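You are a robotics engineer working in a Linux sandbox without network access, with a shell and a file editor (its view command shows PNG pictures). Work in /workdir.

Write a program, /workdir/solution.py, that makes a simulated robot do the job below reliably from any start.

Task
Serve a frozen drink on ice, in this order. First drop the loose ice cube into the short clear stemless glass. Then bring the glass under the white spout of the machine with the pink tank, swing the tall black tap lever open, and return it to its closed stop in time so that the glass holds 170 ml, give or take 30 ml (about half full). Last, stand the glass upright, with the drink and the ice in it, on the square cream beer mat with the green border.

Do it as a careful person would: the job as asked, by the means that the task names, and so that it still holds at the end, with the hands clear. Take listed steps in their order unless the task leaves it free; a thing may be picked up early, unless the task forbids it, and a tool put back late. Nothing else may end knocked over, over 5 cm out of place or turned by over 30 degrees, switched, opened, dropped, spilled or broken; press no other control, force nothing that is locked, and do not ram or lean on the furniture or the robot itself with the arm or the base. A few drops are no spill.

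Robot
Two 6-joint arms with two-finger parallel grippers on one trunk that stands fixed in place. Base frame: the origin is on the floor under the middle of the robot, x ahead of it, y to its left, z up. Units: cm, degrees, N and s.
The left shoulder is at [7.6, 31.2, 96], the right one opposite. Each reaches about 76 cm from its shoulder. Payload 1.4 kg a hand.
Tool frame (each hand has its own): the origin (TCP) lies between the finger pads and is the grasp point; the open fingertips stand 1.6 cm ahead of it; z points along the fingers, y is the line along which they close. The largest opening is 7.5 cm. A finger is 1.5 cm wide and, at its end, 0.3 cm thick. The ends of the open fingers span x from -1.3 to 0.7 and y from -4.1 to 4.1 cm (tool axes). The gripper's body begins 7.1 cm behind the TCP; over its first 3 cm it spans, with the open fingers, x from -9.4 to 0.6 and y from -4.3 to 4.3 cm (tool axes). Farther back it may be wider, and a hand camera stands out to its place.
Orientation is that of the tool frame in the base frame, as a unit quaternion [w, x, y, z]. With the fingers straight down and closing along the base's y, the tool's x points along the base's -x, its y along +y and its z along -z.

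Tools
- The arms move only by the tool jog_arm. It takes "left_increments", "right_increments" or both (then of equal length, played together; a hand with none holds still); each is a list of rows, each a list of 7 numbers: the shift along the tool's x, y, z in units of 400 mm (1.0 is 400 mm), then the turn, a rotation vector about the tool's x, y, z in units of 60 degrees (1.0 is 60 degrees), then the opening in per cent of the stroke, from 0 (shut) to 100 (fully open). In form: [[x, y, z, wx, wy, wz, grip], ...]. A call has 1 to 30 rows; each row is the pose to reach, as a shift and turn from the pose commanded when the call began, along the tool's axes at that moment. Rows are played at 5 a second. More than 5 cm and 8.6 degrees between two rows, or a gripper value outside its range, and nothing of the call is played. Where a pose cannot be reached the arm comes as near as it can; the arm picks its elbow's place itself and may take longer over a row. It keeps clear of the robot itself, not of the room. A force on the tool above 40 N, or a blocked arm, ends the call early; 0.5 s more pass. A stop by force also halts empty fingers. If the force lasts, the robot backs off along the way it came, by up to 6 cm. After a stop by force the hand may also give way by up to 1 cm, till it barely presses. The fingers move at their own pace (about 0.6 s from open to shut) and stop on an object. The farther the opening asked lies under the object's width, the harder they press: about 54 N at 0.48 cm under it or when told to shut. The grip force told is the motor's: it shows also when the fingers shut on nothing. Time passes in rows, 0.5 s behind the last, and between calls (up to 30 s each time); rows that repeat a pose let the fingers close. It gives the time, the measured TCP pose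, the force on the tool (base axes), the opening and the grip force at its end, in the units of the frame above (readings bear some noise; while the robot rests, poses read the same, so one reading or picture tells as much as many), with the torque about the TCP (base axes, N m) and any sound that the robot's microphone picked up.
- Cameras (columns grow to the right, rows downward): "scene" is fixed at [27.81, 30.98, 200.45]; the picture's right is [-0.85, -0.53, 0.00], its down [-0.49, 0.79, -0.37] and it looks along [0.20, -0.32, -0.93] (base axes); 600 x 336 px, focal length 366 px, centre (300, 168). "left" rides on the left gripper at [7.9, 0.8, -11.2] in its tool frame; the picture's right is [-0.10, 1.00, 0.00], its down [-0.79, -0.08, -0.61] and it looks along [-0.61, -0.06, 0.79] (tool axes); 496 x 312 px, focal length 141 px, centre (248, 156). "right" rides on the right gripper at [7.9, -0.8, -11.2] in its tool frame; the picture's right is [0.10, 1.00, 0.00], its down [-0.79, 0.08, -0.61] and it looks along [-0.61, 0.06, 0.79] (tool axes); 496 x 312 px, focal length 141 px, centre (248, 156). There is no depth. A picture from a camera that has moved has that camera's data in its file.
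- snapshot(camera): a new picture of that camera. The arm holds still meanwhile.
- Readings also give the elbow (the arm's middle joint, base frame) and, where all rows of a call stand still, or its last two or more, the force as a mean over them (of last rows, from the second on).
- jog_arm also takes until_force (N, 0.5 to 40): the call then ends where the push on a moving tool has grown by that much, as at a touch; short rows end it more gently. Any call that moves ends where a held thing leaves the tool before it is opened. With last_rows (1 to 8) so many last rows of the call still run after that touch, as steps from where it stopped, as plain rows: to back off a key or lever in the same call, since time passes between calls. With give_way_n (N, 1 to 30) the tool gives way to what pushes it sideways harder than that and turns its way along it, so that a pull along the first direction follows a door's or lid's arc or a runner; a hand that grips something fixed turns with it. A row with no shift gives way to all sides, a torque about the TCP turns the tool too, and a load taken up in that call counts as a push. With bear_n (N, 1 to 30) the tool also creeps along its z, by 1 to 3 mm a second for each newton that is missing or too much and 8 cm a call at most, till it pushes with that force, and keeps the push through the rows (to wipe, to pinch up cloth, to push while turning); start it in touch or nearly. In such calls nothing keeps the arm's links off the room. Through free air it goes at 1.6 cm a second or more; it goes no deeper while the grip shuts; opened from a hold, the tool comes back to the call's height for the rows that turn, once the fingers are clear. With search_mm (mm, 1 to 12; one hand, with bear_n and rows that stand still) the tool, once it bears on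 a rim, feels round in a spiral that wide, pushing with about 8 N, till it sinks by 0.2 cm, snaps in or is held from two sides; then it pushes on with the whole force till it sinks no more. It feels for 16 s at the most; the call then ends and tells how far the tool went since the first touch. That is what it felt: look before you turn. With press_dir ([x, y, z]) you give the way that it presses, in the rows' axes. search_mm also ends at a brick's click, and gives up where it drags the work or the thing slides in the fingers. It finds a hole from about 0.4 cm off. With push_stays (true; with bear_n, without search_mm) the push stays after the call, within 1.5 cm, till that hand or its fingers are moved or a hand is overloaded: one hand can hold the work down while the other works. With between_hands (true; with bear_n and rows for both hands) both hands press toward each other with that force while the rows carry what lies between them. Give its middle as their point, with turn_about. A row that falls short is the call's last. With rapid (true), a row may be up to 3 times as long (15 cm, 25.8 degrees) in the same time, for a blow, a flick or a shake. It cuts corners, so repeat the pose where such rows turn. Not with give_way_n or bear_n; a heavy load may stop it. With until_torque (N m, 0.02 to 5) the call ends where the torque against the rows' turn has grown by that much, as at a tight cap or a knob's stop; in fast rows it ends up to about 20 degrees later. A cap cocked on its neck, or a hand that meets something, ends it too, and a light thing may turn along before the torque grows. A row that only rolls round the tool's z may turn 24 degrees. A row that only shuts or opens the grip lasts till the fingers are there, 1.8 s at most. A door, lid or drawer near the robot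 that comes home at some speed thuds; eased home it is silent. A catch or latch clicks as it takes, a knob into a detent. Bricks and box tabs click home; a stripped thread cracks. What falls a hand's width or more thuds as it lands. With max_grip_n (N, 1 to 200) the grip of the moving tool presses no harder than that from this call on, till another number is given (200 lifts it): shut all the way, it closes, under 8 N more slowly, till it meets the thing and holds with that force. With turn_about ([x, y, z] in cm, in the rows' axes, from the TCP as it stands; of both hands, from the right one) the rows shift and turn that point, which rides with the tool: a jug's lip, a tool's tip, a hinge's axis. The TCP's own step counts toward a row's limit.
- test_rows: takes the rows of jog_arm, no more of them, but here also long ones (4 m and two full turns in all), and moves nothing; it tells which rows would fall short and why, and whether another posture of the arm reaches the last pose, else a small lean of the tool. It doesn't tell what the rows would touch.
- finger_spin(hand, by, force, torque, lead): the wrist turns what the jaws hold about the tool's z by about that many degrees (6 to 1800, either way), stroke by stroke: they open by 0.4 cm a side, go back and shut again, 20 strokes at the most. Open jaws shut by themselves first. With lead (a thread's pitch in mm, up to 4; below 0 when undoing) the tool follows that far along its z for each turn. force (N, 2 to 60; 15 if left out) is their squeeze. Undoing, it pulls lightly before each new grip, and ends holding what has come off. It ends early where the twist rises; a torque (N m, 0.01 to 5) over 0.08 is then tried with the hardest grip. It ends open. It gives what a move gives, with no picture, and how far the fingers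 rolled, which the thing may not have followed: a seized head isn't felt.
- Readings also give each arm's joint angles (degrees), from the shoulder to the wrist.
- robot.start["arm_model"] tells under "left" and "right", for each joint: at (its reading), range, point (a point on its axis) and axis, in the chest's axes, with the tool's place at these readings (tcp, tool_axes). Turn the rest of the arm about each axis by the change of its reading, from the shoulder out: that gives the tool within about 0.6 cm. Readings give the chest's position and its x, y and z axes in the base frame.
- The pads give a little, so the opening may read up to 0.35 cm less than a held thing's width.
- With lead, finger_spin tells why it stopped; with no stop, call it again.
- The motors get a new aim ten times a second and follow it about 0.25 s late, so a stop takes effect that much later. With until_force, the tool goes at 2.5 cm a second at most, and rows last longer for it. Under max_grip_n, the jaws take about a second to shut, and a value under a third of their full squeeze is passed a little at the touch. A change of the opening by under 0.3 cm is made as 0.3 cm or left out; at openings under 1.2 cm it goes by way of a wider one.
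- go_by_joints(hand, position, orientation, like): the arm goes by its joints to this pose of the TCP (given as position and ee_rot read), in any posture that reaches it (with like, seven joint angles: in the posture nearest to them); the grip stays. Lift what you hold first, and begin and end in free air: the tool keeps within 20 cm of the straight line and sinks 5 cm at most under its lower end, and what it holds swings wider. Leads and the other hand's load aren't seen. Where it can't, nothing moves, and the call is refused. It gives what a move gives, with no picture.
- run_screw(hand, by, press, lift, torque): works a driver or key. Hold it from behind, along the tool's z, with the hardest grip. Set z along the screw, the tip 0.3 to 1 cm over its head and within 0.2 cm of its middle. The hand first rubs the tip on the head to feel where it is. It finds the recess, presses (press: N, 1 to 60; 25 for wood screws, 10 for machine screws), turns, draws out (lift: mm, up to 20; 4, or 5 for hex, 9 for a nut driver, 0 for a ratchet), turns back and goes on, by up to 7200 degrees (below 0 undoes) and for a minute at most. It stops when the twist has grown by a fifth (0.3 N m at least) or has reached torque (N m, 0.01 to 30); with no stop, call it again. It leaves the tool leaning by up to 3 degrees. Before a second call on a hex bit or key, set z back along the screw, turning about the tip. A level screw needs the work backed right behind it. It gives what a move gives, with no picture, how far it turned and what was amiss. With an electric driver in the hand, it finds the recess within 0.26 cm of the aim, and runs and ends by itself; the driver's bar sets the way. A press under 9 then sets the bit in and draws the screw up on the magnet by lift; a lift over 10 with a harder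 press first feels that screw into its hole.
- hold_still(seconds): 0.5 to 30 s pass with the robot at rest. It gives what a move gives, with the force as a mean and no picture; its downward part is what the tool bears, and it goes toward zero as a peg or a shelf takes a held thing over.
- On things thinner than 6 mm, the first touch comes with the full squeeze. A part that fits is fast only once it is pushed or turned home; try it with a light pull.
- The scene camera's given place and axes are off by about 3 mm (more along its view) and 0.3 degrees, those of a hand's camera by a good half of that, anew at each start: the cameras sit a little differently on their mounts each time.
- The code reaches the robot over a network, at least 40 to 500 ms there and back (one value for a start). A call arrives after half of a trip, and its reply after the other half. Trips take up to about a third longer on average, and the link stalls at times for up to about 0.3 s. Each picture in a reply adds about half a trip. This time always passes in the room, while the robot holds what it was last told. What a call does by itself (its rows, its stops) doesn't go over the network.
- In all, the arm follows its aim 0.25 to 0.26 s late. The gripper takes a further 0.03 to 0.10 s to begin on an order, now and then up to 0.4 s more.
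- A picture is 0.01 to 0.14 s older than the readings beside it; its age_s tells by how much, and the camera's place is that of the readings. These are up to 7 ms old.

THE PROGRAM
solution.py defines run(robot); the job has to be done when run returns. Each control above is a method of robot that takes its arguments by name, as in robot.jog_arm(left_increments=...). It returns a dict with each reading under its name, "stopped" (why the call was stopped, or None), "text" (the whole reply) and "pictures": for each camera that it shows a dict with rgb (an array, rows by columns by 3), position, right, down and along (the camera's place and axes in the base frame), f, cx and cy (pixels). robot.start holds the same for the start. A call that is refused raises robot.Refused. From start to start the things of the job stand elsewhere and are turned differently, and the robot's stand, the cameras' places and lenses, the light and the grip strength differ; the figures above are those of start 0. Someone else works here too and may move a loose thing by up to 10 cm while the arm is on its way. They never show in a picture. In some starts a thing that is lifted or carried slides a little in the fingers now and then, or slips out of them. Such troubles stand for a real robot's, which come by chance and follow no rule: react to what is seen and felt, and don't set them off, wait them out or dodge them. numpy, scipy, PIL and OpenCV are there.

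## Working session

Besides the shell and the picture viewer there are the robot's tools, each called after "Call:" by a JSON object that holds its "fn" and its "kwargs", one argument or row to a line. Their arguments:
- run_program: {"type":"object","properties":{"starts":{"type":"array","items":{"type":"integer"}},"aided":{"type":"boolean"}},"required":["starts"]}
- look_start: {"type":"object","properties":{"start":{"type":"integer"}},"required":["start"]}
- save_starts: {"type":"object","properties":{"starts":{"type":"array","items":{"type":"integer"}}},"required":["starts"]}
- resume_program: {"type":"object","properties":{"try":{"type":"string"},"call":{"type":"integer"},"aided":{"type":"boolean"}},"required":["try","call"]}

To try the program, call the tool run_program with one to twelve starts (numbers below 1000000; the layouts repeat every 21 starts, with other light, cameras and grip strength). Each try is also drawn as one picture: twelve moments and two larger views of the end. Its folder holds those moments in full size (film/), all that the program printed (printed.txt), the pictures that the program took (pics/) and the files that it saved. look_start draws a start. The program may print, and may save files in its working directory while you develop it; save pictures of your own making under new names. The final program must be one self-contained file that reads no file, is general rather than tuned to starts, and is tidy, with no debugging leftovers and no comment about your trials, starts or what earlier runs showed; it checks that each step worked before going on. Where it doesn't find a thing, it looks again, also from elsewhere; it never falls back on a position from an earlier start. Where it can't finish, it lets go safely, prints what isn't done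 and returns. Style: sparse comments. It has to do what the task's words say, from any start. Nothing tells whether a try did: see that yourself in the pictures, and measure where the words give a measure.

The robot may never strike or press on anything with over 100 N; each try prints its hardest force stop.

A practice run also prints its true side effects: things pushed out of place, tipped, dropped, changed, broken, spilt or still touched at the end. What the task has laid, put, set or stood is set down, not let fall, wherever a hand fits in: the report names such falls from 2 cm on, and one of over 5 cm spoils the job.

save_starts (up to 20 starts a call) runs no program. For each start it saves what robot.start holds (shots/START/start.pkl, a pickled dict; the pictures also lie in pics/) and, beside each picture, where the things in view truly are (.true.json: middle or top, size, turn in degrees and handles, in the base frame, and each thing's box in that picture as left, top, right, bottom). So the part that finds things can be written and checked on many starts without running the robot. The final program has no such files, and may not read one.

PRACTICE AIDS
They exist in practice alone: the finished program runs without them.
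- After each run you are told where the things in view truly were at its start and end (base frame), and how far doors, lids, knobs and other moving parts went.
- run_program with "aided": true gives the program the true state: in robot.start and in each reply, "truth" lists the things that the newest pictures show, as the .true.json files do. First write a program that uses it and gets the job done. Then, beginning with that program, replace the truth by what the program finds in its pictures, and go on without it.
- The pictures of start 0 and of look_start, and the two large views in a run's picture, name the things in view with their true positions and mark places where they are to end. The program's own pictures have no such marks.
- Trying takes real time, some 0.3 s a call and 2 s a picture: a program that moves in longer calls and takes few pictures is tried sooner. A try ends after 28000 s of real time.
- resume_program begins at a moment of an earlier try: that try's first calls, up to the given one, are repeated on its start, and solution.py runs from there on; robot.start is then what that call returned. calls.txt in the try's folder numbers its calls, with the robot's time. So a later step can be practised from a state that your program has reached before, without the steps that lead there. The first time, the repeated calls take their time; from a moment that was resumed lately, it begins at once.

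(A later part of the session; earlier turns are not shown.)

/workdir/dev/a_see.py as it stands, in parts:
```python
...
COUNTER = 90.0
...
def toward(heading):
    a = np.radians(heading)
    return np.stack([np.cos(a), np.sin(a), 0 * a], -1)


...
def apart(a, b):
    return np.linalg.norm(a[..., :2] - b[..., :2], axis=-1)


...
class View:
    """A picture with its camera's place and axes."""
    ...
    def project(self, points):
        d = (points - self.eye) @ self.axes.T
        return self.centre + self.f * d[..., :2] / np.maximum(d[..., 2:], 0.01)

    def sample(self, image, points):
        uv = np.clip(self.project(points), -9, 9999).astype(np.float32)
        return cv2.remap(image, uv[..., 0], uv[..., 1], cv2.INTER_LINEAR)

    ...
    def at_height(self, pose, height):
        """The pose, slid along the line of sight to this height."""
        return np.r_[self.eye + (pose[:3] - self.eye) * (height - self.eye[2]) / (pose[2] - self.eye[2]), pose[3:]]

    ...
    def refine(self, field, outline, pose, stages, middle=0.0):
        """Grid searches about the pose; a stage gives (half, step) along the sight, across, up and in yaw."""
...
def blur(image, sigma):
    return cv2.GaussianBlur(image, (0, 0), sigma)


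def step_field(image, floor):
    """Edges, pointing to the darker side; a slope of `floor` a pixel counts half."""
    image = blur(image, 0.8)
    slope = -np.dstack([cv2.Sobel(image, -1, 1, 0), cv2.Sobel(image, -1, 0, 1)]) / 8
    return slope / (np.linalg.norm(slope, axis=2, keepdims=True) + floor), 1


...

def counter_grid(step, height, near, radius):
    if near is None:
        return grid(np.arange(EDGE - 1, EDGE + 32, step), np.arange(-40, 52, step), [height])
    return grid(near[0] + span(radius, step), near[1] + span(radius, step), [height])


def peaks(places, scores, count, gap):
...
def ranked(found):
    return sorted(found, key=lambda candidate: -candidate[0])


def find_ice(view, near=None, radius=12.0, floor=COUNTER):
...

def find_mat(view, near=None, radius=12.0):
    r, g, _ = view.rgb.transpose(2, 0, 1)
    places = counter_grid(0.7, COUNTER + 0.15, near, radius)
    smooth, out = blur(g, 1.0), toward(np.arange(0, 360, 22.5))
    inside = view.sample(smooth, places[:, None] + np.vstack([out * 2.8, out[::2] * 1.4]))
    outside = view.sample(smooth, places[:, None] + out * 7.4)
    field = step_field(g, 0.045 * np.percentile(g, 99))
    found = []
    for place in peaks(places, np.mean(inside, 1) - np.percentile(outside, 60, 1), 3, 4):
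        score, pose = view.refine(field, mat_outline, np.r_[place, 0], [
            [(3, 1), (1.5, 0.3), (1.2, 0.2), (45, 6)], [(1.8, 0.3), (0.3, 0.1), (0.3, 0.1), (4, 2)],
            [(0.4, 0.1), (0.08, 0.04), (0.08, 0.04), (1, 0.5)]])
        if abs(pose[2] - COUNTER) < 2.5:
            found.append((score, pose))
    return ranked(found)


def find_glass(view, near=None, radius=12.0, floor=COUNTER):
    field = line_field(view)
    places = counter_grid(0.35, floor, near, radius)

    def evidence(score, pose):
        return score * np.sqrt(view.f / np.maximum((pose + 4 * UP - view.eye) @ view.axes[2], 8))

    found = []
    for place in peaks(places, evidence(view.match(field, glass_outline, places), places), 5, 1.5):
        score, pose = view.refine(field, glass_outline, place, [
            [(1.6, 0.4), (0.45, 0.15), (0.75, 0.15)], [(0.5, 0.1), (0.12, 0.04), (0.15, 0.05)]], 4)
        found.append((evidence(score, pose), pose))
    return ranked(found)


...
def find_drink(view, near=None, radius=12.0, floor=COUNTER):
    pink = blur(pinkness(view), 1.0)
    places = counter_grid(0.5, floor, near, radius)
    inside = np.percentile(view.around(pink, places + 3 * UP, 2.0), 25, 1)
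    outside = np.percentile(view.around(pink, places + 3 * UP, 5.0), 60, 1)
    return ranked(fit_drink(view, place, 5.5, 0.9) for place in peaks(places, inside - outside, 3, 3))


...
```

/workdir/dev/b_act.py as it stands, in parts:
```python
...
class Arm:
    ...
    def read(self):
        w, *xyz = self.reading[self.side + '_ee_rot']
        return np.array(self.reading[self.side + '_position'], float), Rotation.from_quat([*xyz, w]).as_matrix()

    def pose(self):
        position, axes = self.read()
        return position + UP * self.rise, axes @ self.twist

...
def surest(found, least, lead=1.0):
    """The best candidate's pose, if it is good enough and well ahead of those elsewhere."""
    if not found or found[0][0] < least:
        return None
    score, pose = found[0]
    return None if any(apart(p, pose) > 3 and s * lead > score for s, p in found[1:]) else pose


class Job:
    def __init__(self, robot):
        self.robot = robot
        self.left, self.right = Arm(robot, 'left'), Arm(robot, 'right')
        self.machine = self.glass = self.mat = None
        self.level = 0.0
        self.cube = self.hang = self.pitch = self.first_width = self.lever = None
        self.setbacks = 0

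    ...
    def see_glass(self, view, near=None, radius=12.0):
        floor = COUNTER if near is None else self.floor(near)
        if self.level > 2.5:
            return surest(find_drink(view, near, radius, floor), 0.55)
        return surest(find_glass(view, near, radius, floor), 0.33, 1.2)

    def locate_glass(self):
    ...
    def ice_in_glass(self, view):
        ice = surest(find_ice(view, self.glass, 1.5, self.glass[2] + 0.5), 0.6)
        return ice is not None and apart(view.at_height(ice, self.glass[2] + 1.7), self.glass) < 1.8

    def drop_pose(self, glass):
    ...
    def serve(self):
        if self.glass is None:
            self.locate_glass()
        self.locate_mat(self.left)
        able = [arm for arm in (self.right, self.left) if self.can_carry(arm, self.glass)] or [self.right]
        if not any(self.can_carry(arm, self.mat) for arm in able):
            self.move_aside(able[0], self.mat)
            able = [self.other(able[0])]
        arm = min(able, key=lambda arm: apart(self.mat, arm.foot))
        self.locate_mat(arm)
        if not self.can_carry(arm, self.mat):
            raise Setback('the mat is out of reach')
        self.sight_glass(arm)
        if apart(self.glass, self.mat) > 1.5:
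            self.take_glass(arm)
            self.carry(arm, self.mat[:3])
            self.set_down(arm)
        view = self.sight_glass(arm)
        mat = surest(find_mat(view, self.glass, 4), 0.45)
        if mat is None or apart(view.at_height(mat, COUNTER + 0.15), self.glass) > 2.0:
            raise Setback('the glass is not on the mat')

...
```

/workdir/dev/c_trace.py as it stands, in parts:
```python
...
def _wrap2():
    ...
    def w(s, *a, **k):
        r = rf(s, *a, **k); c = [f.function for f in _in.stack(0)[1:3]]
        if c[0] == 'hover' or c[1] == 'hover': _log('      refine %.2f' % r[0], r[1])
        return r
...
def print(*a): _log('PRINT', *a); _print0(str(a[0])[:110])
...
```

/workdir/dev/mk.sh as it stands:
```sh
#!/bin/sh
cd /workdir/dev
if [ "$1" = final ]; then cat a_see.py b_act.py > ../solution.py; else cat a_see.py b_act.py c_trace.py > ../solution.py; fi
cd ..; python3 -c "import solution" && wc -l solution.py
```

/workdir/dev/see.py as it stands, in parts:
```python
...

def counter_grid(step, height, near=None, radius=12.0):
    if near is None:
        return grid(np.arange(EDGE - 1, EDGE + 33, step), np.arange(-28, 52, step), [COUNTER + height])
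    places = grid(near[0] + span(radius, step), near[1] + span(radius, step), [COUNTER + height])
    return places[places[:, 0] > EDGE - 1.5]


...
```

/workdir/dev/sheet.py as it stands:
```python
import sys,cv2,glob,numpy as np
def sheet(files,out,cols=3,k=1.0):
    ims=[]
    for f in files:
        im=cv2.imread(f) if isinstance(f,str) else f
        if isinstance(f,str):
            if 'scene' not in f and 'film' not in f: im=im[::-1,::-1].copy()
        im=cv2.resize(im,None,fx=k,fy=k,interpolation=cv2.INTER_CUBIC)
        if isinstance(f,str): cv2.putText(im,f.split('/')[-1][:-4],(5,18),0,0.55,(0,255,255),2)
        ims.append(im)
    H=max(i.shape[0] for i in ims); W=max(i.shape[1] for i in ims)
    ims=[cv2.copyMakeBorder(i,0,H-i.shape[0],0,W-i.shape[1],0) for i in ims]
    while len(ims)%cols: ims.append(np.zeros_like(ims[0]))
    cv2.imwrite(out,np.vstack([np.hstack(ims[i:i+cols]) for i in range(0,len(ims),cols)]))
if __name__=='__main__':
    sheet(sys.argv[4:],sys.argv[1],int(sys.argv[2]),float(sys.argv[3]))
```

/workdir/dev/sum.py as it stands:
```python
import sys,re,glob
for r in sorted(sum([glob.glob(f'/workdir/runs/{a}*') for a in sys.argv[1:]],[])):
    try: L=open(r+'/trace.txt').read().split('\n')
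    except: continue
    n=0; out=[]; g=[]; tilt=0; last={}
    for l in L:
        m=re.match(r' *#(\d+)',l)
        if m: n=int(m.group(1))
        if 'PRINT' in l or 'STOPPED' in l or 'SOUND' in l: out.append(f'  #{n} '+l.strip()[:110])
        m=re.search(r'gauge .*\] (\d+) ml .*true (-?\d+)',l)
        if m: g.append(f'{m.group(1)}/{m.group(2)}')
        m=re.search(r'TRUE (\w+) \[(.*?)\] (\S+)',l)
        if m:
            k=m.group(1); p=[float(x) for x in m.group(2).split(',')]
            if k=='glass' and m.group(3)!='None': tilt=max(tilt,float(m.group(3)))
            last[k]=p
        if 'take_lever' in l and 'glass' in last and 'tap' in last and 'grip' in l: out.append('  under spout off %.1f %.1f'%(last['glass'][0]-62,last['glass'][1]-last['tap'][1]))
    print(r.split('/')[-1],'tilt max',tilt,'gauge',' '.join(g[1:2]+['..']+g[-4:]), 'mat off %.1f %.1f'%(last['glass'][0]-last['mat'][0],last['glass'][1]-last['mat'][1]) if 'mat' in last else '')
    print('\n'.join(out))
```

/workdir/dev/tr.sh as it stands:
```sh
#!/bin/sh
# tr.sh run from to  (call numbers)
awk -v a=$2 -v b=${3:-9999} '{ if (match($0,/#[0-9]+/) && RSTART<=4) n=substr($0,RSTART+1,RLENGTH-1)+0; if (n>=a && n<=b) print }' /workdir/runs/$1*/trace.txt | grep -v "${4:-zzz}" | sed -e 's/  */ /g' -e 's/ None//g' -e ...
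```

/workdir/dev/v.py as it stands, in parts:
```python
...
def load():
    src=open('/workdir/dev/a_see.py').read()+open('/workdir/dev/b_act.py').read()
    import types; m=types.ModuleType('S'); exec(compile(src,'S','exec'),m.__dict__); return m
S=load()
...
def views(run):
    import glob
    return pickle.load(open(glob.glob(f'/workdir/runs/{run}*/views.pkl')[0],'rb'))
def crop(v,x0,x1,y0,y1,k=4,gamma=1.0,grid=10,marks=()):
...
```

```bash
cd /workdir && python3 dev/sum.py 018; grep -n "find_glass" runs/018_start5/trace.txt | cut -c1-120 | tail -22;  grep  "find_glass" -B3 runs/018_start[346]/trace.txt | grep "find_glass.* 9[23]\.[0-9]*\] *|" | cut -c1-150; grep "find_mat" runs/018_start3/trace.txt
```

```text
018_start3 tilt max 3.0 gauge 92/96 .. 145/146 153/158 166/175 170/175 mat off 1.0 0.4
  #54 SOUND ['heard: thud']
  under spout off -0.2 0.1
  #156 PRINT Setback: the glass is not on the mat
  #172 PRINT Served about 170 ml on ice.
018_start4 tilt max 3.0 gauge 78/96 .. 141/141 157/154 164/166 160/166 mat off 0.4 0.0
  under spout off -0.7 0.0
  #172 PRINT Served about 160 ml on ice.
018_start5 tilt max 3.0 gauge .. mat off 4.5 -46.2
  #77 SOUND ['heard: thud']
  #107 PRINT Setback: the glass is not where it was
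  #116 PRINT Setback: the glass is not where it was
  #130 PRINT Setback: the glass is not where it was
  #144 PRINT Setback: the glass is not where it was
  #154 PRINT Setback: the glass is not where it was
  #164 PRINT Setback: the glass is not where it was
  #166 PRINT Not done: bring the glass under the spout, fill the glass, stand the glass on the mat
018_start6 tilt max 3.0 gauge 102/100 .. 125/125 152/141 157/158 160/158 mat off 0.4 -0.5
  #47 SOUND ['heard: thud']
  under spout off -0.2 0.4
  #172 PRINT Served about 160 ml on ice.
185:      find_glass 0.30 [76.53 -5.06 91.84] | 0.24 [ 64.03 -23.68  88.07] (1.1s)
186:      find_glass 0.21 [ 58.95 -26.93  92.58] | 0.18 [ 62.86 -23.07  91.1 ] (0.3s)
191:      find_glass 0.22 [ 67.13 -25.65  90.4 ] | 0.18 [ 64.89 -23.51  88.77] (0.9s)
192:      find_glass 0.35 [ 62.93 -23.8   93.15] | 0.28 [ 63.23 -23.88  93.16] (0.2s)
197:      find_glass 0.29 [ 62.87 -23.8   92.99] | 0.28 [ 63.01 -23.81  92.95] (0.4s)
204:      find_glass 0.20 [74.78 43.66 91.  ] | 0.19 [ 76.52 -12.57  91.14] (1.1s)
205:      find_glass 0.18 [ 61.58 -22.49  93.13] | 0.18 [ 61.58 -22.44  93.12] (0.3s)
207:      find_glass 0.27 [76.62 -5.05 91.88] | 0.24 [45.64 41.61 89.44] (1.1s)
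208:      find_glass 0.22 [ 58.76 -26.81  93.13] | 0.17 [ 58.79 -20.42  93.02] (0.3s)
213:      find_glass 0.23 [ 66.8  -25.47  90.52] | 0.18 [ 71.86 -25.51  89.73] (1.1s)
214:      find_glass 0.40 [ 62.8  -23.77  93.11] | 0.28 [ 62.7  -23.71  92.91] (0.3s)
219:      find_glass 0.28 [ 62.82 -23.81  93.  ] | 0.28 [ 62.84 -23.79  92.97] (0.4s)
224:      find_glass 0.27 [50.65  0.   91.98] | 0.22 [76.57 -5.05 91.86] (1.0s)
225:      find_glass 0.22 [ 58.68 -26.73  92.98] | 0.18 [ 62.4 -23.4  91.2] (0.2s)
229:      find_glass 0.23 [ 67.1  -25.64  90.35] | 0.19 [ 61.26 -22.98  91.29] (1.1s)
230:      find_glass 0.36 [ 62.72 -23.75  93.24] | 0.36 [ 62.84 -23.82  93.2 ] (0.3s)
235:      find_glass 0.30 [ 62.79 -23.81  93.02] | 0.30 [ 62.85 -23.81  92.99] (0.3s)
240:      find_glass 0.24 [45.95 32.92 89.19] | 0.24 [76.97 -4.95 91.44] (1.1s)
241:      find_glass 0.20 [ 58.95 -26.93  92.58] | 0.17 [ 62.44 -23.41  91.1 ] (0.2s)
245:      find_glass 0.22 [ 67.4  -25.78  90.11] | 0.17 [ 62.16 -25.61  90.54] (1.0s)
246:      find_glass 0.36 [ 62.74 -23.77  93.19] | 0.24 [ 62.2  -23.59  93.  ] (0.2s)
251:      find_glass 0.27 [ 62.92 -23.83  92.97] | 0.27 [ 62.89 -23.81  93.  ] (0.4s)
runs/018_start3/trace.txt:      find_glass 0.41 [ 61.87 -19.15  93.19] | 0.26 [ 56.41 -19.9   93.17] (0.4s)
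runs/018_start4/trace.txt:      find_glass 0.54 [ 61.19 -19.03  92.94] | 0.54 [ 61.27 -19.02  92.91] (0.4s)
      find_mat 0.80 [64.72  0.62 91.18 44.5 ] | 0.73 [ 68.38  -0.52  88.5  -45.  ] (0.7s)
      find_mat 0.81 [ 64.96   0.73  90.15 -45.5 ] | 0.75 [ 64.41   1.32  90.39 -45.5 ] (0.5s)
      find_mat 0.80 [ 64.79   0.87  90.39 -46.5 ] | 0.70 [ 65.14   1.15  90.45 -45.5 ] (0.5s)
      find_mat 0.34 [ 63.55  -0.82  89.77 -47.5 ] | 0.32 [64.13  1.7  90.4  44.  ] (0.6s)
      find_mat 0.61 [ 64.57   1.15  90.62 -44.5 ] | 0.44 [68.1   0.17 88.11 46.5 ] (0.6s)
      find_mat 0.60 [ 64.37   1.29  90.79 -45.  ] | 0.44 [ 68.1    0.17  88.1  -43.5 ] (0.5s)
      find_mat 0.58 [ 65.06   0.39  90.01 -45.5 ] (0.5s)
```

```bash
cd /workdir/dev && cat > tray.py <<'EOF'
from v import *
from sheet import sheet
ims=[]
for run in sys.argv[1:]:
    for v in views(run):
        T=v['T']; g=np.array(T['glass'][0])
        if v['who'].startswith('sight_glass<bring') and g[2]>97 and T['cube'][0][2]<95.5:
            W=S.View(v['pic']); b=g-[0,0,4.6]
            f=S.find_glass(W,b,12,93); f2=S.find_glass(W,b,1.5,93); i=S.find_ice(W,b,2,93.5)
            print(run,v['n'],b,'|',' '.join('%.2f %s'%x for x in f[:2]),'| near %.2f'%f2[0][0],'| ice',' '.join('%.2f %s'%x for x in i[:1]),T['cube'][0])
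            u,w=W.project(g).astype(int)
            ims.append(crop(v,u-45,u+45,max(w-45,0),w+45,k=3,grid=0)[::-1,::-1].copy()); break
sheet(ims,'/workdir/out/gv.png',4)
EOF
python3 tray.py 016_start1 016_start2 018_start3 018_start4 018_start5 018_start6
```

```text
016_start1 101 [ 61. -33.  93.] | 0.35 [ 60.43 -33.17  93.31] 0.31 [ 59.01 -33.15  92.39] | near 0.35 | ice 0.89 [ 59.89 -33.25  95.01  27.  ] [60.5, -33.1, 94.7]
016_start2 75 [ 62.2 -28.7  93. ] | 0.34 [ 62.12 -28.7   93.08] 0.34 [ 62.07 -28.7   93.11] | near 0.34 | ice 0.83 [ 63.59 -28.46  94.02  18.  ] [62.2, -28.5, 94.7]
018_start3 85 [ 61.8 -18.9  93. ] | 0.41 [ 61.81 -19.17  93.19] 0.41 [ 61.94 -19.14  93.18] | near 0.41 | ice 0.86 [ 62.62 -19.34  94.5  -21.  ] [61.7, -19.3, 94.7]
018_start4 78 [ 61.3 -19.   93. ] | 0.54 [ 61.17 -19.03  92.94] 0.54 [ 61.16 -19.04  92.95] | near 0.54 | ice 0.86 [ 61.77 -18.4   94.4   -9.  ] [61.5, -18.5, 94.7]
018_start5 107 [ 62.  -23.8  93. ] | 0.28 [ 62.69 -23.76  93.  ] 0.28 [ 62.8  -23.74  93.  ] | near 0.28 | ice 0.86 [ 63.93 -22.95  94.19 -12.  ] [62.0, -23.4, 94.7]
018_start6 80 [ 61.8 -28.6  93. ] | 0.44 [ 62.55 -28.95  93.14] 0.24 [ 53.19 -28.65  92.24] | near 0.44 | ice 0.83 [ 63.03 -28.95  94.44 -21.  ] [61.8, -28.7, 94.7]
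```

View /workdir/out/gv.png

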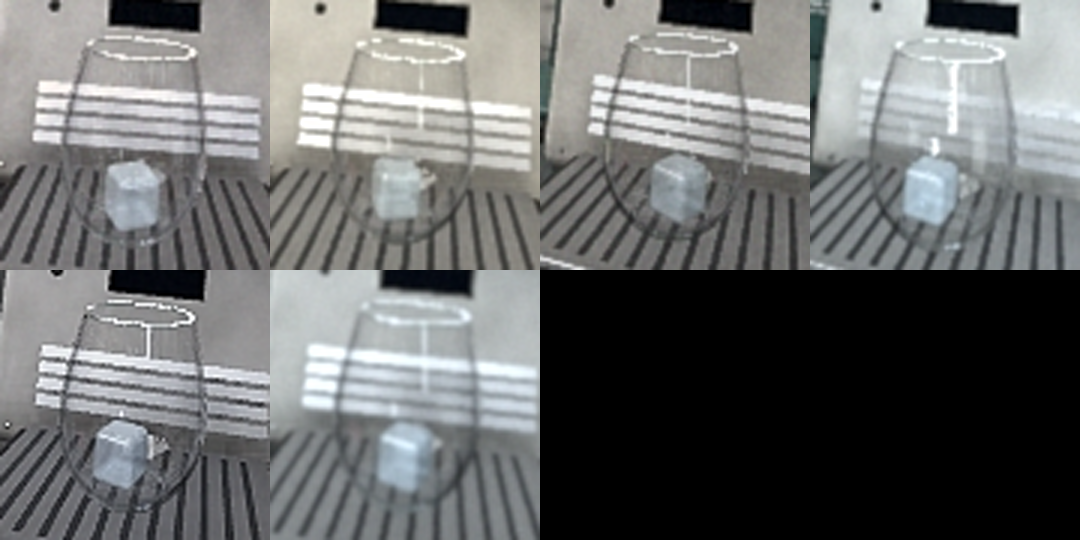

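```bash
cd /workdir && python3 - <<'EOF'
p='dev/a_see.py'; s=open(p).read()
old=s[s.index("def find_mat("):s.index("def find_glass(")]
new='''def fit_mat(view, place):
    green = view.rgb[..., 1]
    field = step_field(green, 0.045 * np.percentile(green, 99))
    return view.refine(field, mat_outline, np.r_[place[:2], COUNTER + 0.15, 0], [
        [(3, 1), (1.5, 0.3), (1.2, 0.2), (45, 6)], [(1.8, 0.3), (0.3, 0.1), (0.3, 0.1), (4, 2)],
        [(0.4, 0.1), (0.08, 0.04), (0.08, 0.04), (1, 0.5)]])


def find_mat(view):
    places = counter_grid(0.7, COUNTER + 0.15)
    green, out = blur(view.rgb[..., 1], 1.0), toward(np.arange(0, 360, 22.5))
    inside = view.sample(green, places[:, None] + np.vstack([out * 2.8, out[::2] * 1.4]))
    outside = view.sample(green, places[:, None] + out * 7.4)
    found = (fit_mat(view, place) for place in peaks(places, inside.mean(1) - np.percentile(outside, 60, 1), 3, 4))
    return ranked((score, pose) for score, pose in found if abs(pose[2] - COUNTER) < 2.5)


'''
s=s.replace(old,new)
s=s.replace("def counter_grid(step, height, near, radius):","def counter_grid(step, height, near=None, radius=12.0):")
open(p,'w').write(s)
p='dev/b_act.py'; s=open(p).read()
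s=s.replace("""        return surest(find_glass(view, near, radius, floor), 0.33, 1.2)
""","""        glass = surest(find_glass(view, near, radius, floor), 0.33, 1.2)
        if glass is None and self.iced:  # against clutter the glass is faint, but the cube in it shows
            ice = surest(find_ice(view, near, radius, floor + 0.5), 0.75)
            if ice is not None:
                glass = surest(find_glass(view, view.at_height(ice, floor + 1.7), 1.5, floor), 0.17)
        return glass
""")
s=s.replace("""        self.level = 0.0
        self.cube""","""        self.level, self.iced = 0.0, False
        self.cube""")
s=s.replace("""        return ice is not None and apart(view.at_height(ice, self.glass[2] + 1.7), self.glass) < 1.8
""","""        self.iced = ice is not None and apart(view.at_height(ice, self.glass[2] + 1.7), self.glass) < 1.8
        return self.iced
""")
s=s.replace("""        mat = surest(find_mat(view, self.glass, 4), 0.45)
        if mat is None or apart(view.at_height(mat, COUNTER + 0.15), self.glass) > 2.0:
""","""        score, mat = fit_mat(view, self.glass)
        if score < 0.4 or apart(view.at_height(mat, COUNTER + 0.15), self.glass) > 2.0:
""")
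open(p,'w').write(s)
p='dev/c_trace.py'; s=open(p).read()
s=s.replace("if c[0] == 'hover' or c[1] == 'hover':","if c[0] == 'hover' or c[1] in ('hover', 'serve'):")
open(p,'w').write(s)
EOF
cd dev; cat > mt.py <<'EOF'
from v import *
from sheet import sheet
ims=[]
for run in sys.argv[1:]:
    for v in views(run):
        T=v['T']; g=np.array(T['glass'][0]); m=np.array(T['mat'][0])
        if v['who'].startswith('sight_glass<serve') and S.apart(g,m)<3:
            W=S.View(v['pic']); b=S.find_drink(W,g-[0,0,4.6])[0][1]
            sc,p=S.fit_mat(W,b); q=W.at_height(p,90.15)
            print(run,v['n'],v['side'],'%.2f'%sc,p,'seen off',(b-q[:3])[:2],'true off',(g-m)[:2], 'b',b)
            u,w=W.project(g).astype(int)
            ims.append(crop(v,u-45,u+45,max(w-35,0),w+55,k=3,grid=0)[::-1,::-1].copy())
sheet(ims,'/workdir/out/gv.png',4)
EOF
python3 mt.py 016_start1 016_start2 018_start3 018_start4 018_start6
```

```text
016_start1 182 right 0.55 [ 60.04   4.02  90.02 -25.5 ] seen off [0.43 0.05] true off [0.8 0.2] b [60.34  3.98 90.38]
016_start2 176 left 0.60 [ 61.97  14.15  89.85 -31.5 ] seen off [ 0.13 -0.33] true off [ 0.5 -0.4] b [61.74 13.93 90.42]
018_start3 156 right 0.59 [ 65.44   1.12  90.12 -45.  ] seen off [ 0.38 -0.02] true off [1.  0.4] b [65.78  1.08 90.64]
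018_start3 167 left 0.57 [ 65.08   0.29  90.2  -45.5 ] seen off [0.35 0.84] true off [1.  0.4] b [65.48  1.1  90.72]
018_start3 170 left 0.58 [ 64.97   0.42  90.23 -45.5 ] seen off [0.6  0.66] true off [1.  0.4] b [65.66  1.03 90.46]
018_start4 170 left 0.56 [70.36 18.07 89.61 15.5 ] seen off [0.24 0.05] true off [0.4 0. ] b [69.93 18.27 90.22]
018_start6 170 left 0.57 [67.94 10.48 90.07  0.  ] seen off [ 0.05 -0.34] true off [ 0.4 -0.5] b [67.9  10.18 90.45]
```

```bash
cd /workdir && sh dev/mk.sh
```

```text
1170 solution.py
```

Call:
{"fn": "run_program", "kwargs": {
  "starts": [7,8,9,10,11,12],
  "aided": true
}}

```text
start 7: the program ran to its end; ended at 311 s after 189 calls; force stops 0; side effects: none; picture: runs/019_start7/film.png
truly, at the start (base frame, cm): ice cube middle [50.5, 21.2, 91.2], turned 78.0 degrees; juice glass middle [54.3, 1.6, 94.6], turned 22.0 degrees; beer mat middle [67.4, 18.1, 90.1], turned 177.0 degrees; finished riesling bottle middle [55.0, 50.0, 105.1], turned -90.0 degrees; frozen drink machine chill switch middle [66.3, -31.5, 109.4], turned to -20.0 degrees (shut -20.0, open 20.0); frozen drink machine stir switch middle [66.3, -16.5, 109.4], turned to -20.0 degrees (shut -20.0, open 20.0); lid middle [55.0, 50.0, 119.5], turned -90.0 degrees; tongs middle [55.5, 70.3, 91.5], turned 100.0 degrees; cup cabinet top drawer middle [63.5, -60.0, 69.2], slid to 0.0 (shut 0.0, open 38.0); frozen drink tap middle [59.2, -24.0, 126.5], turned to -0.0 degrees (shut 0.0, open 35.0); mixer cabinet left door middle [48.9, 33.7, 47.0], turned to 0.0 degrees (shut 0.0, open 100.0)
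truly, at the end (base frame, cm): juice glass middle [67.4, 18.0, 94.8], turned 25.0 degrees; beer mat middle [67.4, 18.1, 90.1], turned 177.0 degrees; finished riesling bottle middle [55.0, 50.0, 105.1], turned -90.0 degrees; lid middle [55.0, 50.0, 119.5], turned -90.0 degrees; frozen drink tap middle [59.2, -24.0, 126.5], turned to -0.0 degrees (shut 0.0, open 35.0); frozen drink machine chill switch middle [66.3, -31.5, 109.4], turned to -20.0 degrees (shut -20.0, open 20.0); frozen drink machine stir switch middle [66.3, -16.5, 109.4], turned to -20.0 degrees (shut -20.0, open 20.0); wine dispenser red wine button middle [67.3, -50.5, 113.8], slid to -0.0 (shut 0.0, open 0.3); glass froster frost button middle [73.4, 46.0, 115.2], slid to -0.0 (shut 0.0, open 0.3)
truly, parts that move: frozen drink machine chill switch turns from -20 (shut) to 20 (open) degrees: -20 at the start, -20 to -20 on the way, -20 at the end; frozen drink machine stir switch turns from -20 (shut) to 20 (open) degrees: -20 at the start, -20 to -20 on the way, -20 at the end; cup cabinet top drawer slides from 0 (shut) to 380 (open) mm: 0 at the start, 0 to 0 on the way, 0 at the end; frozen drink tap turns from 0 (shut) to 35 (open) degrees: -0 at the start, -0 to 34 on the way, -0 at the end; mixer cabinet left door turns from 0 (shut) to 100 (open) degrees: 0 at the start, 0 to 0 on the way, 0 at the end; glass froster frost button slides from 0 (shut) to 3 (open) mm: -0 at the start, -0 to -0 on the way, -0 at the end; wine dispenser red wine button slides from 0 (shut) to 3 (open) mm: -0 at the start, -0 to -0 on the way, -0 at the end; soda carbonator head slides from 0 (shut) to 40 (open) mm: 1.2 at the start, 1.2 to 1.2 on the way, 1.2 at the end
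Served about 173 ml on ice.

start 8: the program ran to its end; ended at 353 s after 180 calls; force stops 0; side effects: none; picture: runs/019_start8/film.png
truly, at the start (base frame, cm): ice cube middle [49.0, 20.9, 91.2], turned 5.0 degrees; juice glass middle [58.0, -1.2, 94.6], turned 45.0 degrees; beer mat middle [59.1, 22.7, 90.1], turned 14.0 degrees; wine valve stopper middle [52.6, 38.0, 91.5], turned 90.0 degrees; wine valve stopper middle [62.6, 38.0, 91.5], turned 90.0 degrees; finished riesling bottle middle [55.0, 50.0, 105.1], turned -90.0 degrees; frozen drink machine stir switch middle [66.3, -16.5, 109.4], turned to -20.0 degrees (shut -20.0, open 20.0); lid middle [55.0, 50.0, 119.5], turned -90.0 degrees; tongs middle [55.5, 70.3, 91.5], turned 100.0 degrees; mixer cabinet left door middle [48.9, 33.7, 47.0], turned to 0.0 degrees (shut 0.0, open 100.0); cup cabinet top drawer middle [63.5, -60.0, 69.2], slid to 0.0 (shut 0.0, open 38.0); frozen drink tap middle [59.2, -24.0, 126.5], turned to -0.0 degrees (shut 0.0, open 35.0)
truly, at the end (base frame, cm): juice glass middle [59.9, 22.0, 94.8], turned 71.0 degrees; beer mat middle [59.2, 22.7, 90.1], turned 14.0 degrees; wine valve stopper middle [52.6, 38.0, 91.5], turned 90.0 degrees; lid middle [55.0, 50.0, 119.5], turned -90.0 degrees; finished riesling bottle middle [55.0, 50.0, 105.1], turned -90.0 degrees; frozen drink tap middle [59.2, -24.0, 126.5], turned to -0.0 degrees (shut 0.0, open 35.0); frozen drink machine chill switch middle [66.3, -31.5, 109.4], turned to -20.0 degrees (shut -20.0, open 20.0); wine valve stopper middle [62.6, 38.0, 91.5], turned 90.0 degrees; frozen drink machine stir switch middle [66.3, -16.5, 109.4], turned to -20.0 degrees (shut -20.0, open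 20.0); wine dispenser red wine button middle [67.3, -50.5, 113.8], slid to -0.0 (shut 0.0, open 0.3); glass froster frost button middle [78.6, 46.0, 115.2], slid to -0.0 (shut 0.0, open 0.3)
truly, parts that move: frozen drink machine stir switch turns from -20 (shut) to 20 (open) degrees: -20 at the start, -20 to -20 on the way, -20 at the end; mixer cabinet left door turns from 0 (shut) to 100 (open) degrees: 0 at the start, 0 to 0 on the way, 0 at the end; cup cabinet top drawer slides from 0 (shut) to 380 (open) mm: 0 at the start, 0 to 0 on the way, 0 at the end; frozen drink tap turns from 0 (shut) to 35 (open) degrees: -0 at the start, -0 to 31 on the way, -0 at the end; glass froster frost button slides from 0 (shut) to 3 (open) mm: -0 at the start, -0 to -0 on the way, -0 at the end; frozen drink machine chill switch turns from -20 (shut) to 20 (open) degrees: -20 at the start, -20 to -20 on the way, -20 at the end; wine dispenser red wine button slides from 0 (shut) to 3 (open) mm: -0 at the start, -0 to -0 on the way, -0 at the end; soda carbonator head slides from 0 (shut) to 40 (open) mm: 1.2 at the start, 1.2 to 1.2 on the way, 1.2 at the end
Served about 159 ml on ice.

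start 9: the program ran to its end; ended at 289 s after 176 calls; force stops 0; side effects: none; picture: runs/019_start9/film.png
truly, at the start (base frame, cm): ice cube middle [57.7, 38.3, 91.2], turned -94.0 degrees; juice glass middle [56.2, 0.1, 94.6], turned -133.0 degrees; beer mat middle [57.7, 13.9, 90.1], turned -36.0 degrees; wine valve stopper middle [56.0, 46.7, 91.5], turned 90.0 degrees; finished riesling bottle middle [55.0, 55.0, 105.1], turned -90.0 degrees; tongs middle [55.5, 75.3, 91.5], turned 100.0 degrees; frozen drink machine chill switch middle [66.3, -26.5, 109.4], turned to -20.0 degrees (shut -20.0, open 20.0); wine valve stopper middle [66.0, 46.7, 91.5], turned 90.0 degrees; frozen drink machine stir switch middle [66.3, -11.5, 109.4], turned to -20.0 degrees (shut -20.0, open 20.0); lid middle [55.0, 55.0, 119.5], turned -90.0 degrees; cup cabinet top drawer middle [63.5, -55.0, 69.2], slid to 0.0 (shut 0.0, open 38.0); wine dispenser red wine button middle [67.3, -45.5, 113.8], slid to -0.0 (shut 0.0, open 0.3); frozen drink tap middle [59.2, -19.0, 126.5], turned to -0.0 degrees (shut 0.0, open 35.0)
truly, at the end (base frame, cm): juice glass middle [58.4, 14.5, 94.8], turned -122.0 degrees; beer mat middle [58.0, 14.2, 90.1], turned -36.0 degrees; lid middle [55.0, 55.0, 119.5], turned -90.0 degrees; finished riesling bottle middle [55.0, 55.0, 105.1], turned -90.0 degrees; wine valve stopper middle [56.0, 46.7, 91.5], turned 90.0 degrees; frozen drink machine chill switch middle [66.3, -26.5, 109.4], turned to -20.0 degrees (shut -20.0, open 20.0); frozen drink tap middle [59.2, -19.0, 126.5], turned to -0.0 degrees (shut 0.0, open 35.0); wine dispenser red wine button middle [67.3, -45.5, 113.8], slid to -0.0 (shut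 0.0, open 0.3); frozen drink machine stir switch middle [66.3, -11.5, 109.4], turned to -20.0 degrees (shut -20.0, open 20.0); wine valve stopper middle [66.0, 46.7, 91.5], turned 90.0 degrees; wine dispenser size dial middle [66.2, -62.0, 118.5], turned to 60.0 degrees (shut 0.0, open 120.0)
truly, parts that move: frozen drink machine chill switch turns from -20 (shut) to 20 (open) degrees: -20 at the start, -20 to -20 on the way, -20 at the end; frozen drink machine stir switch turns from -20 (shut) to 20 (open) degrees: -20 at the start, -20 to -20 on the way, -20 at the end; cup cabinet top drawer slides from 0 (shut) to 380 (open) mm: 0 at the start, 0 to 0 on the way, 0 at the end; wine dispenser red wine button slides from 0 (shut) to 3 (open) mm: -0 at the start, -0 to -0 on the way, -0 at the end; frozen drink tap turns from 0 (shut) to 35 (open) degrees: -0 at the start, -0 to 31.5 on the way, -0 at the end; wine dispenser size dial turns from 0 (shut) to 120 (open) degrees: 60 at the start, 60 to 60 on the way, 60 at the end; soda carbonator head slides from 0 (shut) to 40 (open) mm: 1.2 at the start, 1.2 to 1.2 on the way, 1.2 at the end; glass froster frost button slides from 0 (shut) to 3 (open) mm: -0 at the start, -0 to -0 on the way, -0 at the end
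Served about 165 ml on ice.

start 10: the program ran to its end; ended at 319 s after 206 calls; force stops 0; side effects: none; picture: runs/019_start10/film.png
truly, at the start (base frame, cm): ice cube middle [50.0, 19.0, 91.2], turned 53.0 degrees; juice glass middle [52.8, 7.8, 94.6], turned -113.0 degrees; beer mat middle [69.0, 25.8, 90.1], turned -60.0 degrees; wine valve stopper middle [49.6, 43.0, 91.5], turned 90.0 degrees; wine valve stopper middle [59.6, 43.0, 91.5], turned 90.0 degrees; finished riesling bottle middle [55.0, 55.0, 105.1], turned -90.0 degrees; frozen drink machine stir switch middle [66.3, -11.5, 109.4], turned to -20.0 degrees (shut -20.0, open 20.0); cup cabinet top drawer middle [63.5, -55.0, 69.2], slid to 0.0 (shut 0.0, open 38.0); wine dispenser red wine button middle [67.3, -45.5, 113.8], slid to -0.0 (shut 0.0, open 0.3); lid middle [55.0, 55.0, 119.5], turned -90.0 degrees; mixer cabinet left door middle [48.9, 38.7, 47.0], turned to 0.0 degrees (shut 0.0, open 100.0); frozen drink tap middle [59.2, -19.0, 126.5], turned to -0.0 degrees (shut 0.0, open 35.0)
truly, at the end (base frame, cm): juice glass middle [69.6, 24.9, 94.8], turned -91.0 degrees; beer mat middle [69.3, 25.8, 90.1], turned -60.0 degrees; wine valve stopper middle [49.6, 43.0, 91.5], turned 90.0 degrees; lid middle [55.0, 55.0, 119.5], turned -90.0 degrees; finished riesling bottle middle [55.0, 55.0, 105.1], turned -90.0 degrees; frozen drink tap middle [59.2, -19.0, 126.5], turned to -0.0 degrees (shut 0.0, open 35.0); frozen drink machine chill switch middle [66.3, -26.5, 109.4], turned to -20.0 degrees (shut -20.0, open 20.0); wine valve stopper middle [59.6, 43.0, 91.5], turned 90.0 degrees; wine dispenser red wine button middle [67.3, -45.5, 113.8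], slid to -0.0 (shut 0.0, open 0.3); frozen drink machine stir switch middle [66.3, -11.5, 109.4], turned to -20.0 degrees (shut -20.0, open 20.0); glass froster frost button middle [75.6, 51.0, 115.2], slid to -0.0 (shut 0.0, open 0.3)
truly, parts that move: frozen drink machine stir switch turns from -20 (shut) to 20 (open) degrees: -20 at the start, -20 to -20 on the way, -20 at the end; cup cabinet top drawer slides from 0 (shut) to 380 (open) mm: 0 at the start, 0 to 0 on the way, 0 at the end; wine dispenser red wine button slides from 0 (shut) to 3 (open) mm: -0 at the start, -0 to -0 on the way, -0 at the end; mixer cabinet left door turns from 0 (shut) to 100 (open) degrees: 0 at the start, 0 to 0 on the way, 0 at the end; frozen drink tap turns from 0 (shut) to 35 (open) degrees: -0 at the start, -0 to 30.2 on the way, -0 at the end; glass froster frost button slides from 0 (shut) to 3 (open) mm: -0 at the start, -0 to -0 on the way, -0 at the end; frozen drink machine chill switch turns from -20 (shut) to 20 (open) degrees: -20 at the start, -20 to -20 on the way, -20 at the end; wine dispenser size dial turns from 0 (shut) to 120 (open) degrees: 60 at the start, 60 to 60 on the way, 60 at the end
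Served about 168 ml on ice.

start 11: the program ran to its end; ended at 289 s after 175 calls; force stops 0; side effects: none; picture: runs/019_start11/film.png
truly, at the start (base frame, cm): ice cube middle [52.1, 19.2, 91.2], turned 132.0 degrees; juice glass middle [53.7, -5.8, 94.6], turned -101.0 degrees; beer mat middle [60.8, 13.9, 90.1], turned 79.0 degrees; wine valve stopper middle [50.9, 38.0, 91.5], turned 90.0 degrees; wine valve stopper middle [60.9, 38.0, 91.5], turned 90.0 degrees; finished riesling bottle middle [55.0, 50.0, 105.1], turned -90.0 degrees; frozen drink machine chill switch middle [66.3, -31.5, 109.4], turned to -20.0 degrees (shut -20.0, open 20.0); frozen drink machine stir switch middle [66.3, -16.5, 109.4], turned to -20.0 degrees (shut -20.0, open 20.0); lid middle [55.0, 50.0, 119.5], turned -90.0 degrees; mixer cabinet left door middle [48.9, 33.7, 47.0], turned to 0.0 degrees (shut 0.0, open 100.0); tongs middle [55.5, 70.3, 91.5], turned 100.0 degrees; cup cabinet top drawer middle [63.5, -60.0, 69.2], slid to 0.0 (shut 0.0, open 38.0); frozen drink tap middle [59.2, -24.0, 126.5], turned to -0.0 degrees (shut 0.0, open 35.0)
truly, at the end (base frame, cm): juice glass middle [61.5, 13.2, 94.8], turned -77.0 degrees; beer mat middle [61.0, 13.9, 90.1], turned 79.0 degrees; wine valve stopper middle [50.9, 38.0, 91.5], turned 90.0 degrees; lid middle [55.0, 50.0, 119.5], turned -90.0 degrees; finished riesling bottle middle [55.0, 50.0, 105.1], turned -90.0 degrees; frozen drink tap middle [59.2, -24.0, 126.5], turned to -0.0 degrees (shut 0.0, open 35.0); frozen drink machine chill switch middle [66.3, -31.5, 109.4], turned to -20.0 degrees (shut -20.0, open 20.0); wine valve stopper middle [60.9, 38.0, 91.5], turned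 90.0 degrees; frozen drink machine stir switch middle [66.3, -16.5, 109.4], turned to -20.0 degrees (shut -20.0, open 20.0); wine dispenser red wine button middle [67.3, -50.5, 113.8], slid to -0.0 (shut 0.0, open 0.3); glass froster frost button middle [76.9, 46.0, 115.2], slid to -0.0 (shut 0.0, open 0.3)
truly, parts that move: frozen drink machine chill switch turns from -20 (shut) to 20 (open) degrees: -20 at the start, -20 to -20 on the way, -20 at the end; frozen drink machine stir switch turns from -20 (shut) to 20 (open) degrees: -20 at the start, -20 to -20 on the way, -20 at the end; mixer cabinet left door turns from 0 (shut) to 100 (open) degrees: 0 at the start, 0 to 0 on the way, 0 at the end; cup cabinet top drawer slides from 0 (shut) to 380 (open) mm: 0 at the start, 0 to 0 on the way, 0 at the end; frozen drink tap turns from 0 (shut) to 35 (open) degrees: -0 at the start, -0 to 34.6 on the way, -0 at the end; glass froster frost button slides from 0 (shut) to 3 (open) mm: -0 at the start, -0 to -0 on the way, -0 at the end; wine dispenser red wine button slides from 0 (shut) to 3 (open) mm: -0 at the start, -0 to -0 on the way, -0 at the end; soda carbonator head slides from 0 (shut) to 40 (open) mm: 1.2 at the start, 1.2 to 1.2 on the way, 1.2 at the end
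Served about 174 ml on ice.

start 12: the program ran to its end; ended at 246 s after 135 calls; force stops 0; side effects: none; picture: runs/019_start12/film.png
truly, at the start (base frame, cm): ice cube middle [49.6, 24.8, 91.2], turned 88.0 degrees; juice glass middle [57.0, 0.9, 94.6], turned -176.0 degrees; beer mat middle [58.6, 15.6, 90.1], turned 82.0 degrees; wine valve stopper middle [48.2, 38.0, 91.5], turned 90.0 degrees; finished riesling bottle middle [55.0, 50.0, 105.1], turned -90.0 degrees; frozen drink machine stir switch middle [66.3, -16.5, 109.4], turned to -20.0 degrees (shut -20.0, open 20.0); lid middle [55.0, 50.0, 119.5], turned -90.0 degrees; tongs middle [55.5, 70.3, 91.5], turned 100.0 degrees; mixer cabinet left door middle [48.9, 33.7, 47.0], turned to 0.0 degrees (shut 0.0, open 100.0); cup cabinet top drawer middle [63.5, -60.0, 69.2], slid to 0.0 (shut 0.0, open 38.0); frozen drink tap middle [59.2, -24.0, 126.5], turned to -0.0 degrees (shut 0.0, open 35.0)
truly, at the end (base frame, cm): ice cube middle [62.6, -23.4, 94.7], turned 76.0 degrees; juice glass middle [62.2, -23.6, 97.6], turned 160.0 degrees; beer mat middle [58.6, 15.6, 90.1], turned 82.0 degrees; wine valve stopper middle [48.2, 38.0, 91.5], turned 90.0 degrees; lid middle [55.0, 50.0, 119.5], turned -90.0 degrees; finished riesling bottle middle [55.0, 50.0, 105.1], turned -90.0 degrees; frozen drink tap middle [59.2, -24.0, 126.5], turned to -0.0 degrees (shut 0.0, open 35.0); wine valve stopper middle [58.2, 38.0, 91.5], turned 90.0 degrees; frozen drink machine stir switch middle [66.3, -16.5, 109.4], turned to -20.0 degrees (shut -20.0, open 20.0); glass froster frost button middle [74.2, 46.0, 115.2], slid to -0.0 (shut 0.0, open 0.3)
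truly, parts that move: frozen drink machine stir switch turns from -20 (shut) to 20 (open) degrees: -20 at the start, -20 to -20 on the way, -20 at the end; mixer cabinet left door turns from 0 (shut) to 100 (open) degrees: 0 at the start, 0 to 0 on the way, 0 at the end; cup cabinet top drawer slides from 0 (shut) to 380 (open) mm: 0 at the start, 0 to 0 on the way, 0 at the end; frozen drink tap turns from 0 (shut) to 35 (open) degrees: -0 at the start, -0 to -0 on the way, -0 at the end; glass froster frost button slides from 0 (shut) to 3 (open) mm: -0 at the start, -0 to -0 on the way, -0 at the end; frozen drink machine chill switch turns from -20 (shut) to 20 (open) degrees: -20 at the start, -20 to -20 on the way, -20 at the end; wine dispenser red wine button slides from 0 (shut) to 3 (open) mm: -0 at the start, -0 to -0 on the way, -0 at the end; soda carbonator head slides from 0 (shut) to 40 (open) mm: 1.2 at the start, 1.2 to 1.2 on the way, 1.2 at the end
Setback: the glass is not where it was
Setback: the glass is not where it was
Setback: the glass is not where it was
Setback: the glass is not where it was
Setback: the glass is not where it was
Setback: the glass is not where it was
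Not done: bring the glass under the spout, fill the glass, stand the glass on the mat
```

```bash
cd /workdir; python3 dev/sum.py 019; dev/tr.sh 019_start12 66 110 'TRUE cube\|snap' | grep -v "^#.*\(travel\|reach\)" | head -50; cd dev; python3 tray.py 019_start{7,8,9,10,11,12}
```

```text
019_start10 tilt max 3.0 gauge 69/79 .. 157/154 169/162 172/175 168/175 mat off 0.3 -0.9
  under spout off 0.0 0.4
  #206 PRINT Served about 168 ml on ice.
019_start11 tilt max 3.0 gauge 113/112 .. 169/162 186/170 173/179 174/179 mat off 0.5 -0.7
  #46 SOUND ['heard: thud']
  under spout off 0.3 0.2
  #175 PRINT Served about 174 ml on ice.
019_start12 tilt max 2.0 gauge .. mat off 3.6 -39.2
  #54 SOUND ['heard: thud']
  #87 PRINT Setback: the glass is not where it was
  #96 PRINT Setback: the glass is not where it was
  #108 PRINT Setback: the glass is not where it was
  #119 PRINT Setback: the glass is not where it was
  #126 PRINT Setback: the glass is not where it was
  #133 PRINT Setback: the glass is not where it was
  #135 PRINT Not done: bring the glass under the spout, fill the glass, stand the glass on the mat
019_start7 tilt max 3.0 gauge 95/92 .. 152/158 171/166 172/170 173/170 mat off 0.0 -0.1
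  under spout off -0.2 0.2
  #189 PRINT Served about 173 ml on ice.
019_start8 tilt max 3.0 gauge 93/96 .. 159/141 165/154 159/162 159/162 mat off 0.7 -0.7
  under spout off -0.2 0.2
  #180 PRINT Served about 159 ml on ice.
019_start9 tilt max 5.0 gauge 80/83 .. 151/154 157/158 169/166 165/166 mat off 0.4 0.3
  under spout off -0.1 0.4
  #176 PRINT Served about 165 ml on ice.
 look r twist [ 1.3 -1.5 2.5] rise 0.68 hover<take_glass
 refine 0.24 [57.44 0.63 90.45]
 TRUE glass [56.9, 1.1, 94.6] 0
#73 t131 r [57.4 0.6 97.9] [30.8 21.3 -0. ] trim [ 0.1 0. -0.4 -0.1 0.5 0.1] w 6.75 F [-2.6, -1.6, -0.3] grip<take_glass
 TRUE glass [56.9, 1.1, 96.0] 2
 TRUE glass [58.0, -7.8, 96.9] 1
 TRUE glass [57.9, -7.9, 99.3] 1
 TRUE glass [58.4, -23.9, 100.3] 1
 TRUE glass [61.3, -23.6, 99.3] 1
 TRUE glass [61.9, -23.7, 99.9] 1
 TRUE glass [62.2, -23.7, 98.0] 1
#80 t148 r [ 62.5 -24.1 100.9] [ 6. 20.3 -0. ] trim [ 0.4 -0.1 0. 0.1 -0.6 -0.1] w 6.75 F [-1.8, 0.9, 0.7] set_down
 TRUE glass [62.1, -23.7, 97.6] 1
#81 t149 r [ 62.3 -24. 100.6] [ 6. 20.3 -0. ] w 6.75 F [1.1, 0.7, -0.2] set_down
 TRUE glass [62.2, -23.6, 97.6] 0
#82 t151 r [ 62.3 -24. 100.6] [ 6. 20.3 -0. ] w 7.51 F [1.5, 1.1, -0.3] grip<set_down
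#83 t153 r [ 61.8 -24.1 102.9] [ 6. 21.1 0. ] w 7.51 F [-0.7, 0.1, -1.8] set_down
#84 t154 r [ 56.7 -24.6 105.1] [ 6. 20.1 -0. ] w 7.51 F [3.2, 0.5, 0.2] set_down
 look r twist [ 0.6 -1.7 3. ] rise 0.68 sight_glass
 find_glass 0.25 [ 62.42 -23.83 93.14] | 0.21 [ 54.62 -24.21 93.37] (0.4s)
 find_ice 0.70 [ 63.42 -23.22 93.93 9. ] | 0.69 [ 70.5 -16.09 94.93 18. ] (0.6s)
PRINT Setback: the glass is not where it was
 look r twist [ 1. -1.9 2.9] rise 0.68 locate<locate_glass<sight_glass
 find_glass 0.28 [ 58.7 -22.68 90.78] | 0.25 [ 59.43 -24.77 90.29] (1.1s)
 find_ice 0.86 [ 64.87 -23.86 93.49 -21. ] | 0.70 [61.59 44.45 90.78 15. ] (0.7s)
 find_glass 0.24 [ 65.53 -24.46 91.16] | 0.24 [ 67.12 -23.5 88.85] (0.2s)
 look r twist [ 0.7 -1.8 3. ] rise 0.68 sight_glass
 find_glass 0.26 [ 62.6 -23.81 93.12] | 0.26 [ 62.47 -23.86 93.15] (0.4s)
 find_ice 0.74 [ 65.09 -23.33 93.61 -30. ] | 0.73 [ 64.72 -22.97 93.64 21. ] (0.5s)
PRINT Setback: the glass is not where it was
 look l twist [-0.2 1.2 -6.4] rise -0.19 locate<locate_glass<sight_glass
 find_glass 0.22 [ 76.52 -12.95 91.18] | 0.20 [75.5 5.1 88.98] (1.0s)
 find_ice 0.87 [ 64.66 -25.77 93.53 9. ] | 0.87 [ 66.07 -27.7 92.68 3. ] (0.6s)
 find_glass 0.14 [ 69.54 -32.15 88.54] | 0.14 [ 67.63 -29.82 89.78] (0.2s)
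 find_glass 0.16 [ 60.52 -21.25 93.82] | 0.15 [ 66.68 -16.76 94.28] (0.2s)
 find_ice 0.87 [ 63.54 -24.23 94.38 12. ] | 0.87 [ 62.58 -22.85 95.16 15. ] (0.5s)
 find_glass 0.16 [ 60.42 -21.08 93.87] | 0.13 [ 62.55 -23.58 92.17] (0.2s)
 find_glass 0.37 [ 59.88 -33.09 88.61] | 0.36 [ 60.23 -32.05 89.16] (0.8s)
 look r twist [ 0.8 -1.9 3.1] rise 0.68 sight_glass
 find_glass 0.24 [ 62.43 -23.71 93.14] | 0.23 [ 51.17 -24.07 94.7 ] (0.4s)
 find_ice 0.74 [ 64.73 -23.25 93.77 -30. ] | 0.71 [ 67.01 -22.53 92.8 -9. ] (0.5s)
PRINT Setback: the glass is not where it was
019_start7 85 [ 61.8 -23.8  93. ] | 0.32 [ 62.08 -24.29  93.19] 0.22 [ 54.21 -24.54  92.33] | near 0.32 | ice 0.84 [ 63.16 -24.29  94.36 -30.  ] [61.9, -23.9, 94.7]
019_start8 85 [ 61.8 -23.8  93. ] | 0.31 [ 61.81 -23.93  93.19] 0.19 [ 55.21 -24.15  94.18] | near 0.31 | ice 0.86 [ 63.81 -23.96  93.95  21.  ] [61.9, -24.0, 94.7]
019_start9 88 [ 61.9 -18.6  93. ] | 0.33 [ 62.35 -18.89  93.28] 0.22 [ 50.28 -22.63  93.52] | near 0.33 | ice 0.84 [ 63.11 -18.6   94.54  33.  ] [61.7, -18.6, 94.7]
019_start10 94 [ 62.  -18.6  93. ] | 0.30 [ 61.96 -18.5   93.08] 0.30 [ 61.89 -18.5   93.11] | near 0.30 | ice 0.86 [ 63.86 -18.36  93.93  48.  ] [62.1, -18.9, 94.7]
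019_start11 76 [ 62.3 -23.8  93. ] | 0.31 [ 62.6  -23.65  93.14] 0.30 [ 62.73 -23.65  93.12] | near 0.31 | ice 0.84 [ 65.71 -23.46  93.43  -3.  ] [62.5, -24.1, 94.7]
019_start12 87 [ 62.2 -23.6  93. ] | 0.25 [ 62.4  -23.82  92.76] 0.25 [ 62.41 -23.81  92.75] | near 0.25 | ice 0.73 [ 66.76 -22.69  92.83  -6.  ] [62.6, -23.4, 94.7]
```

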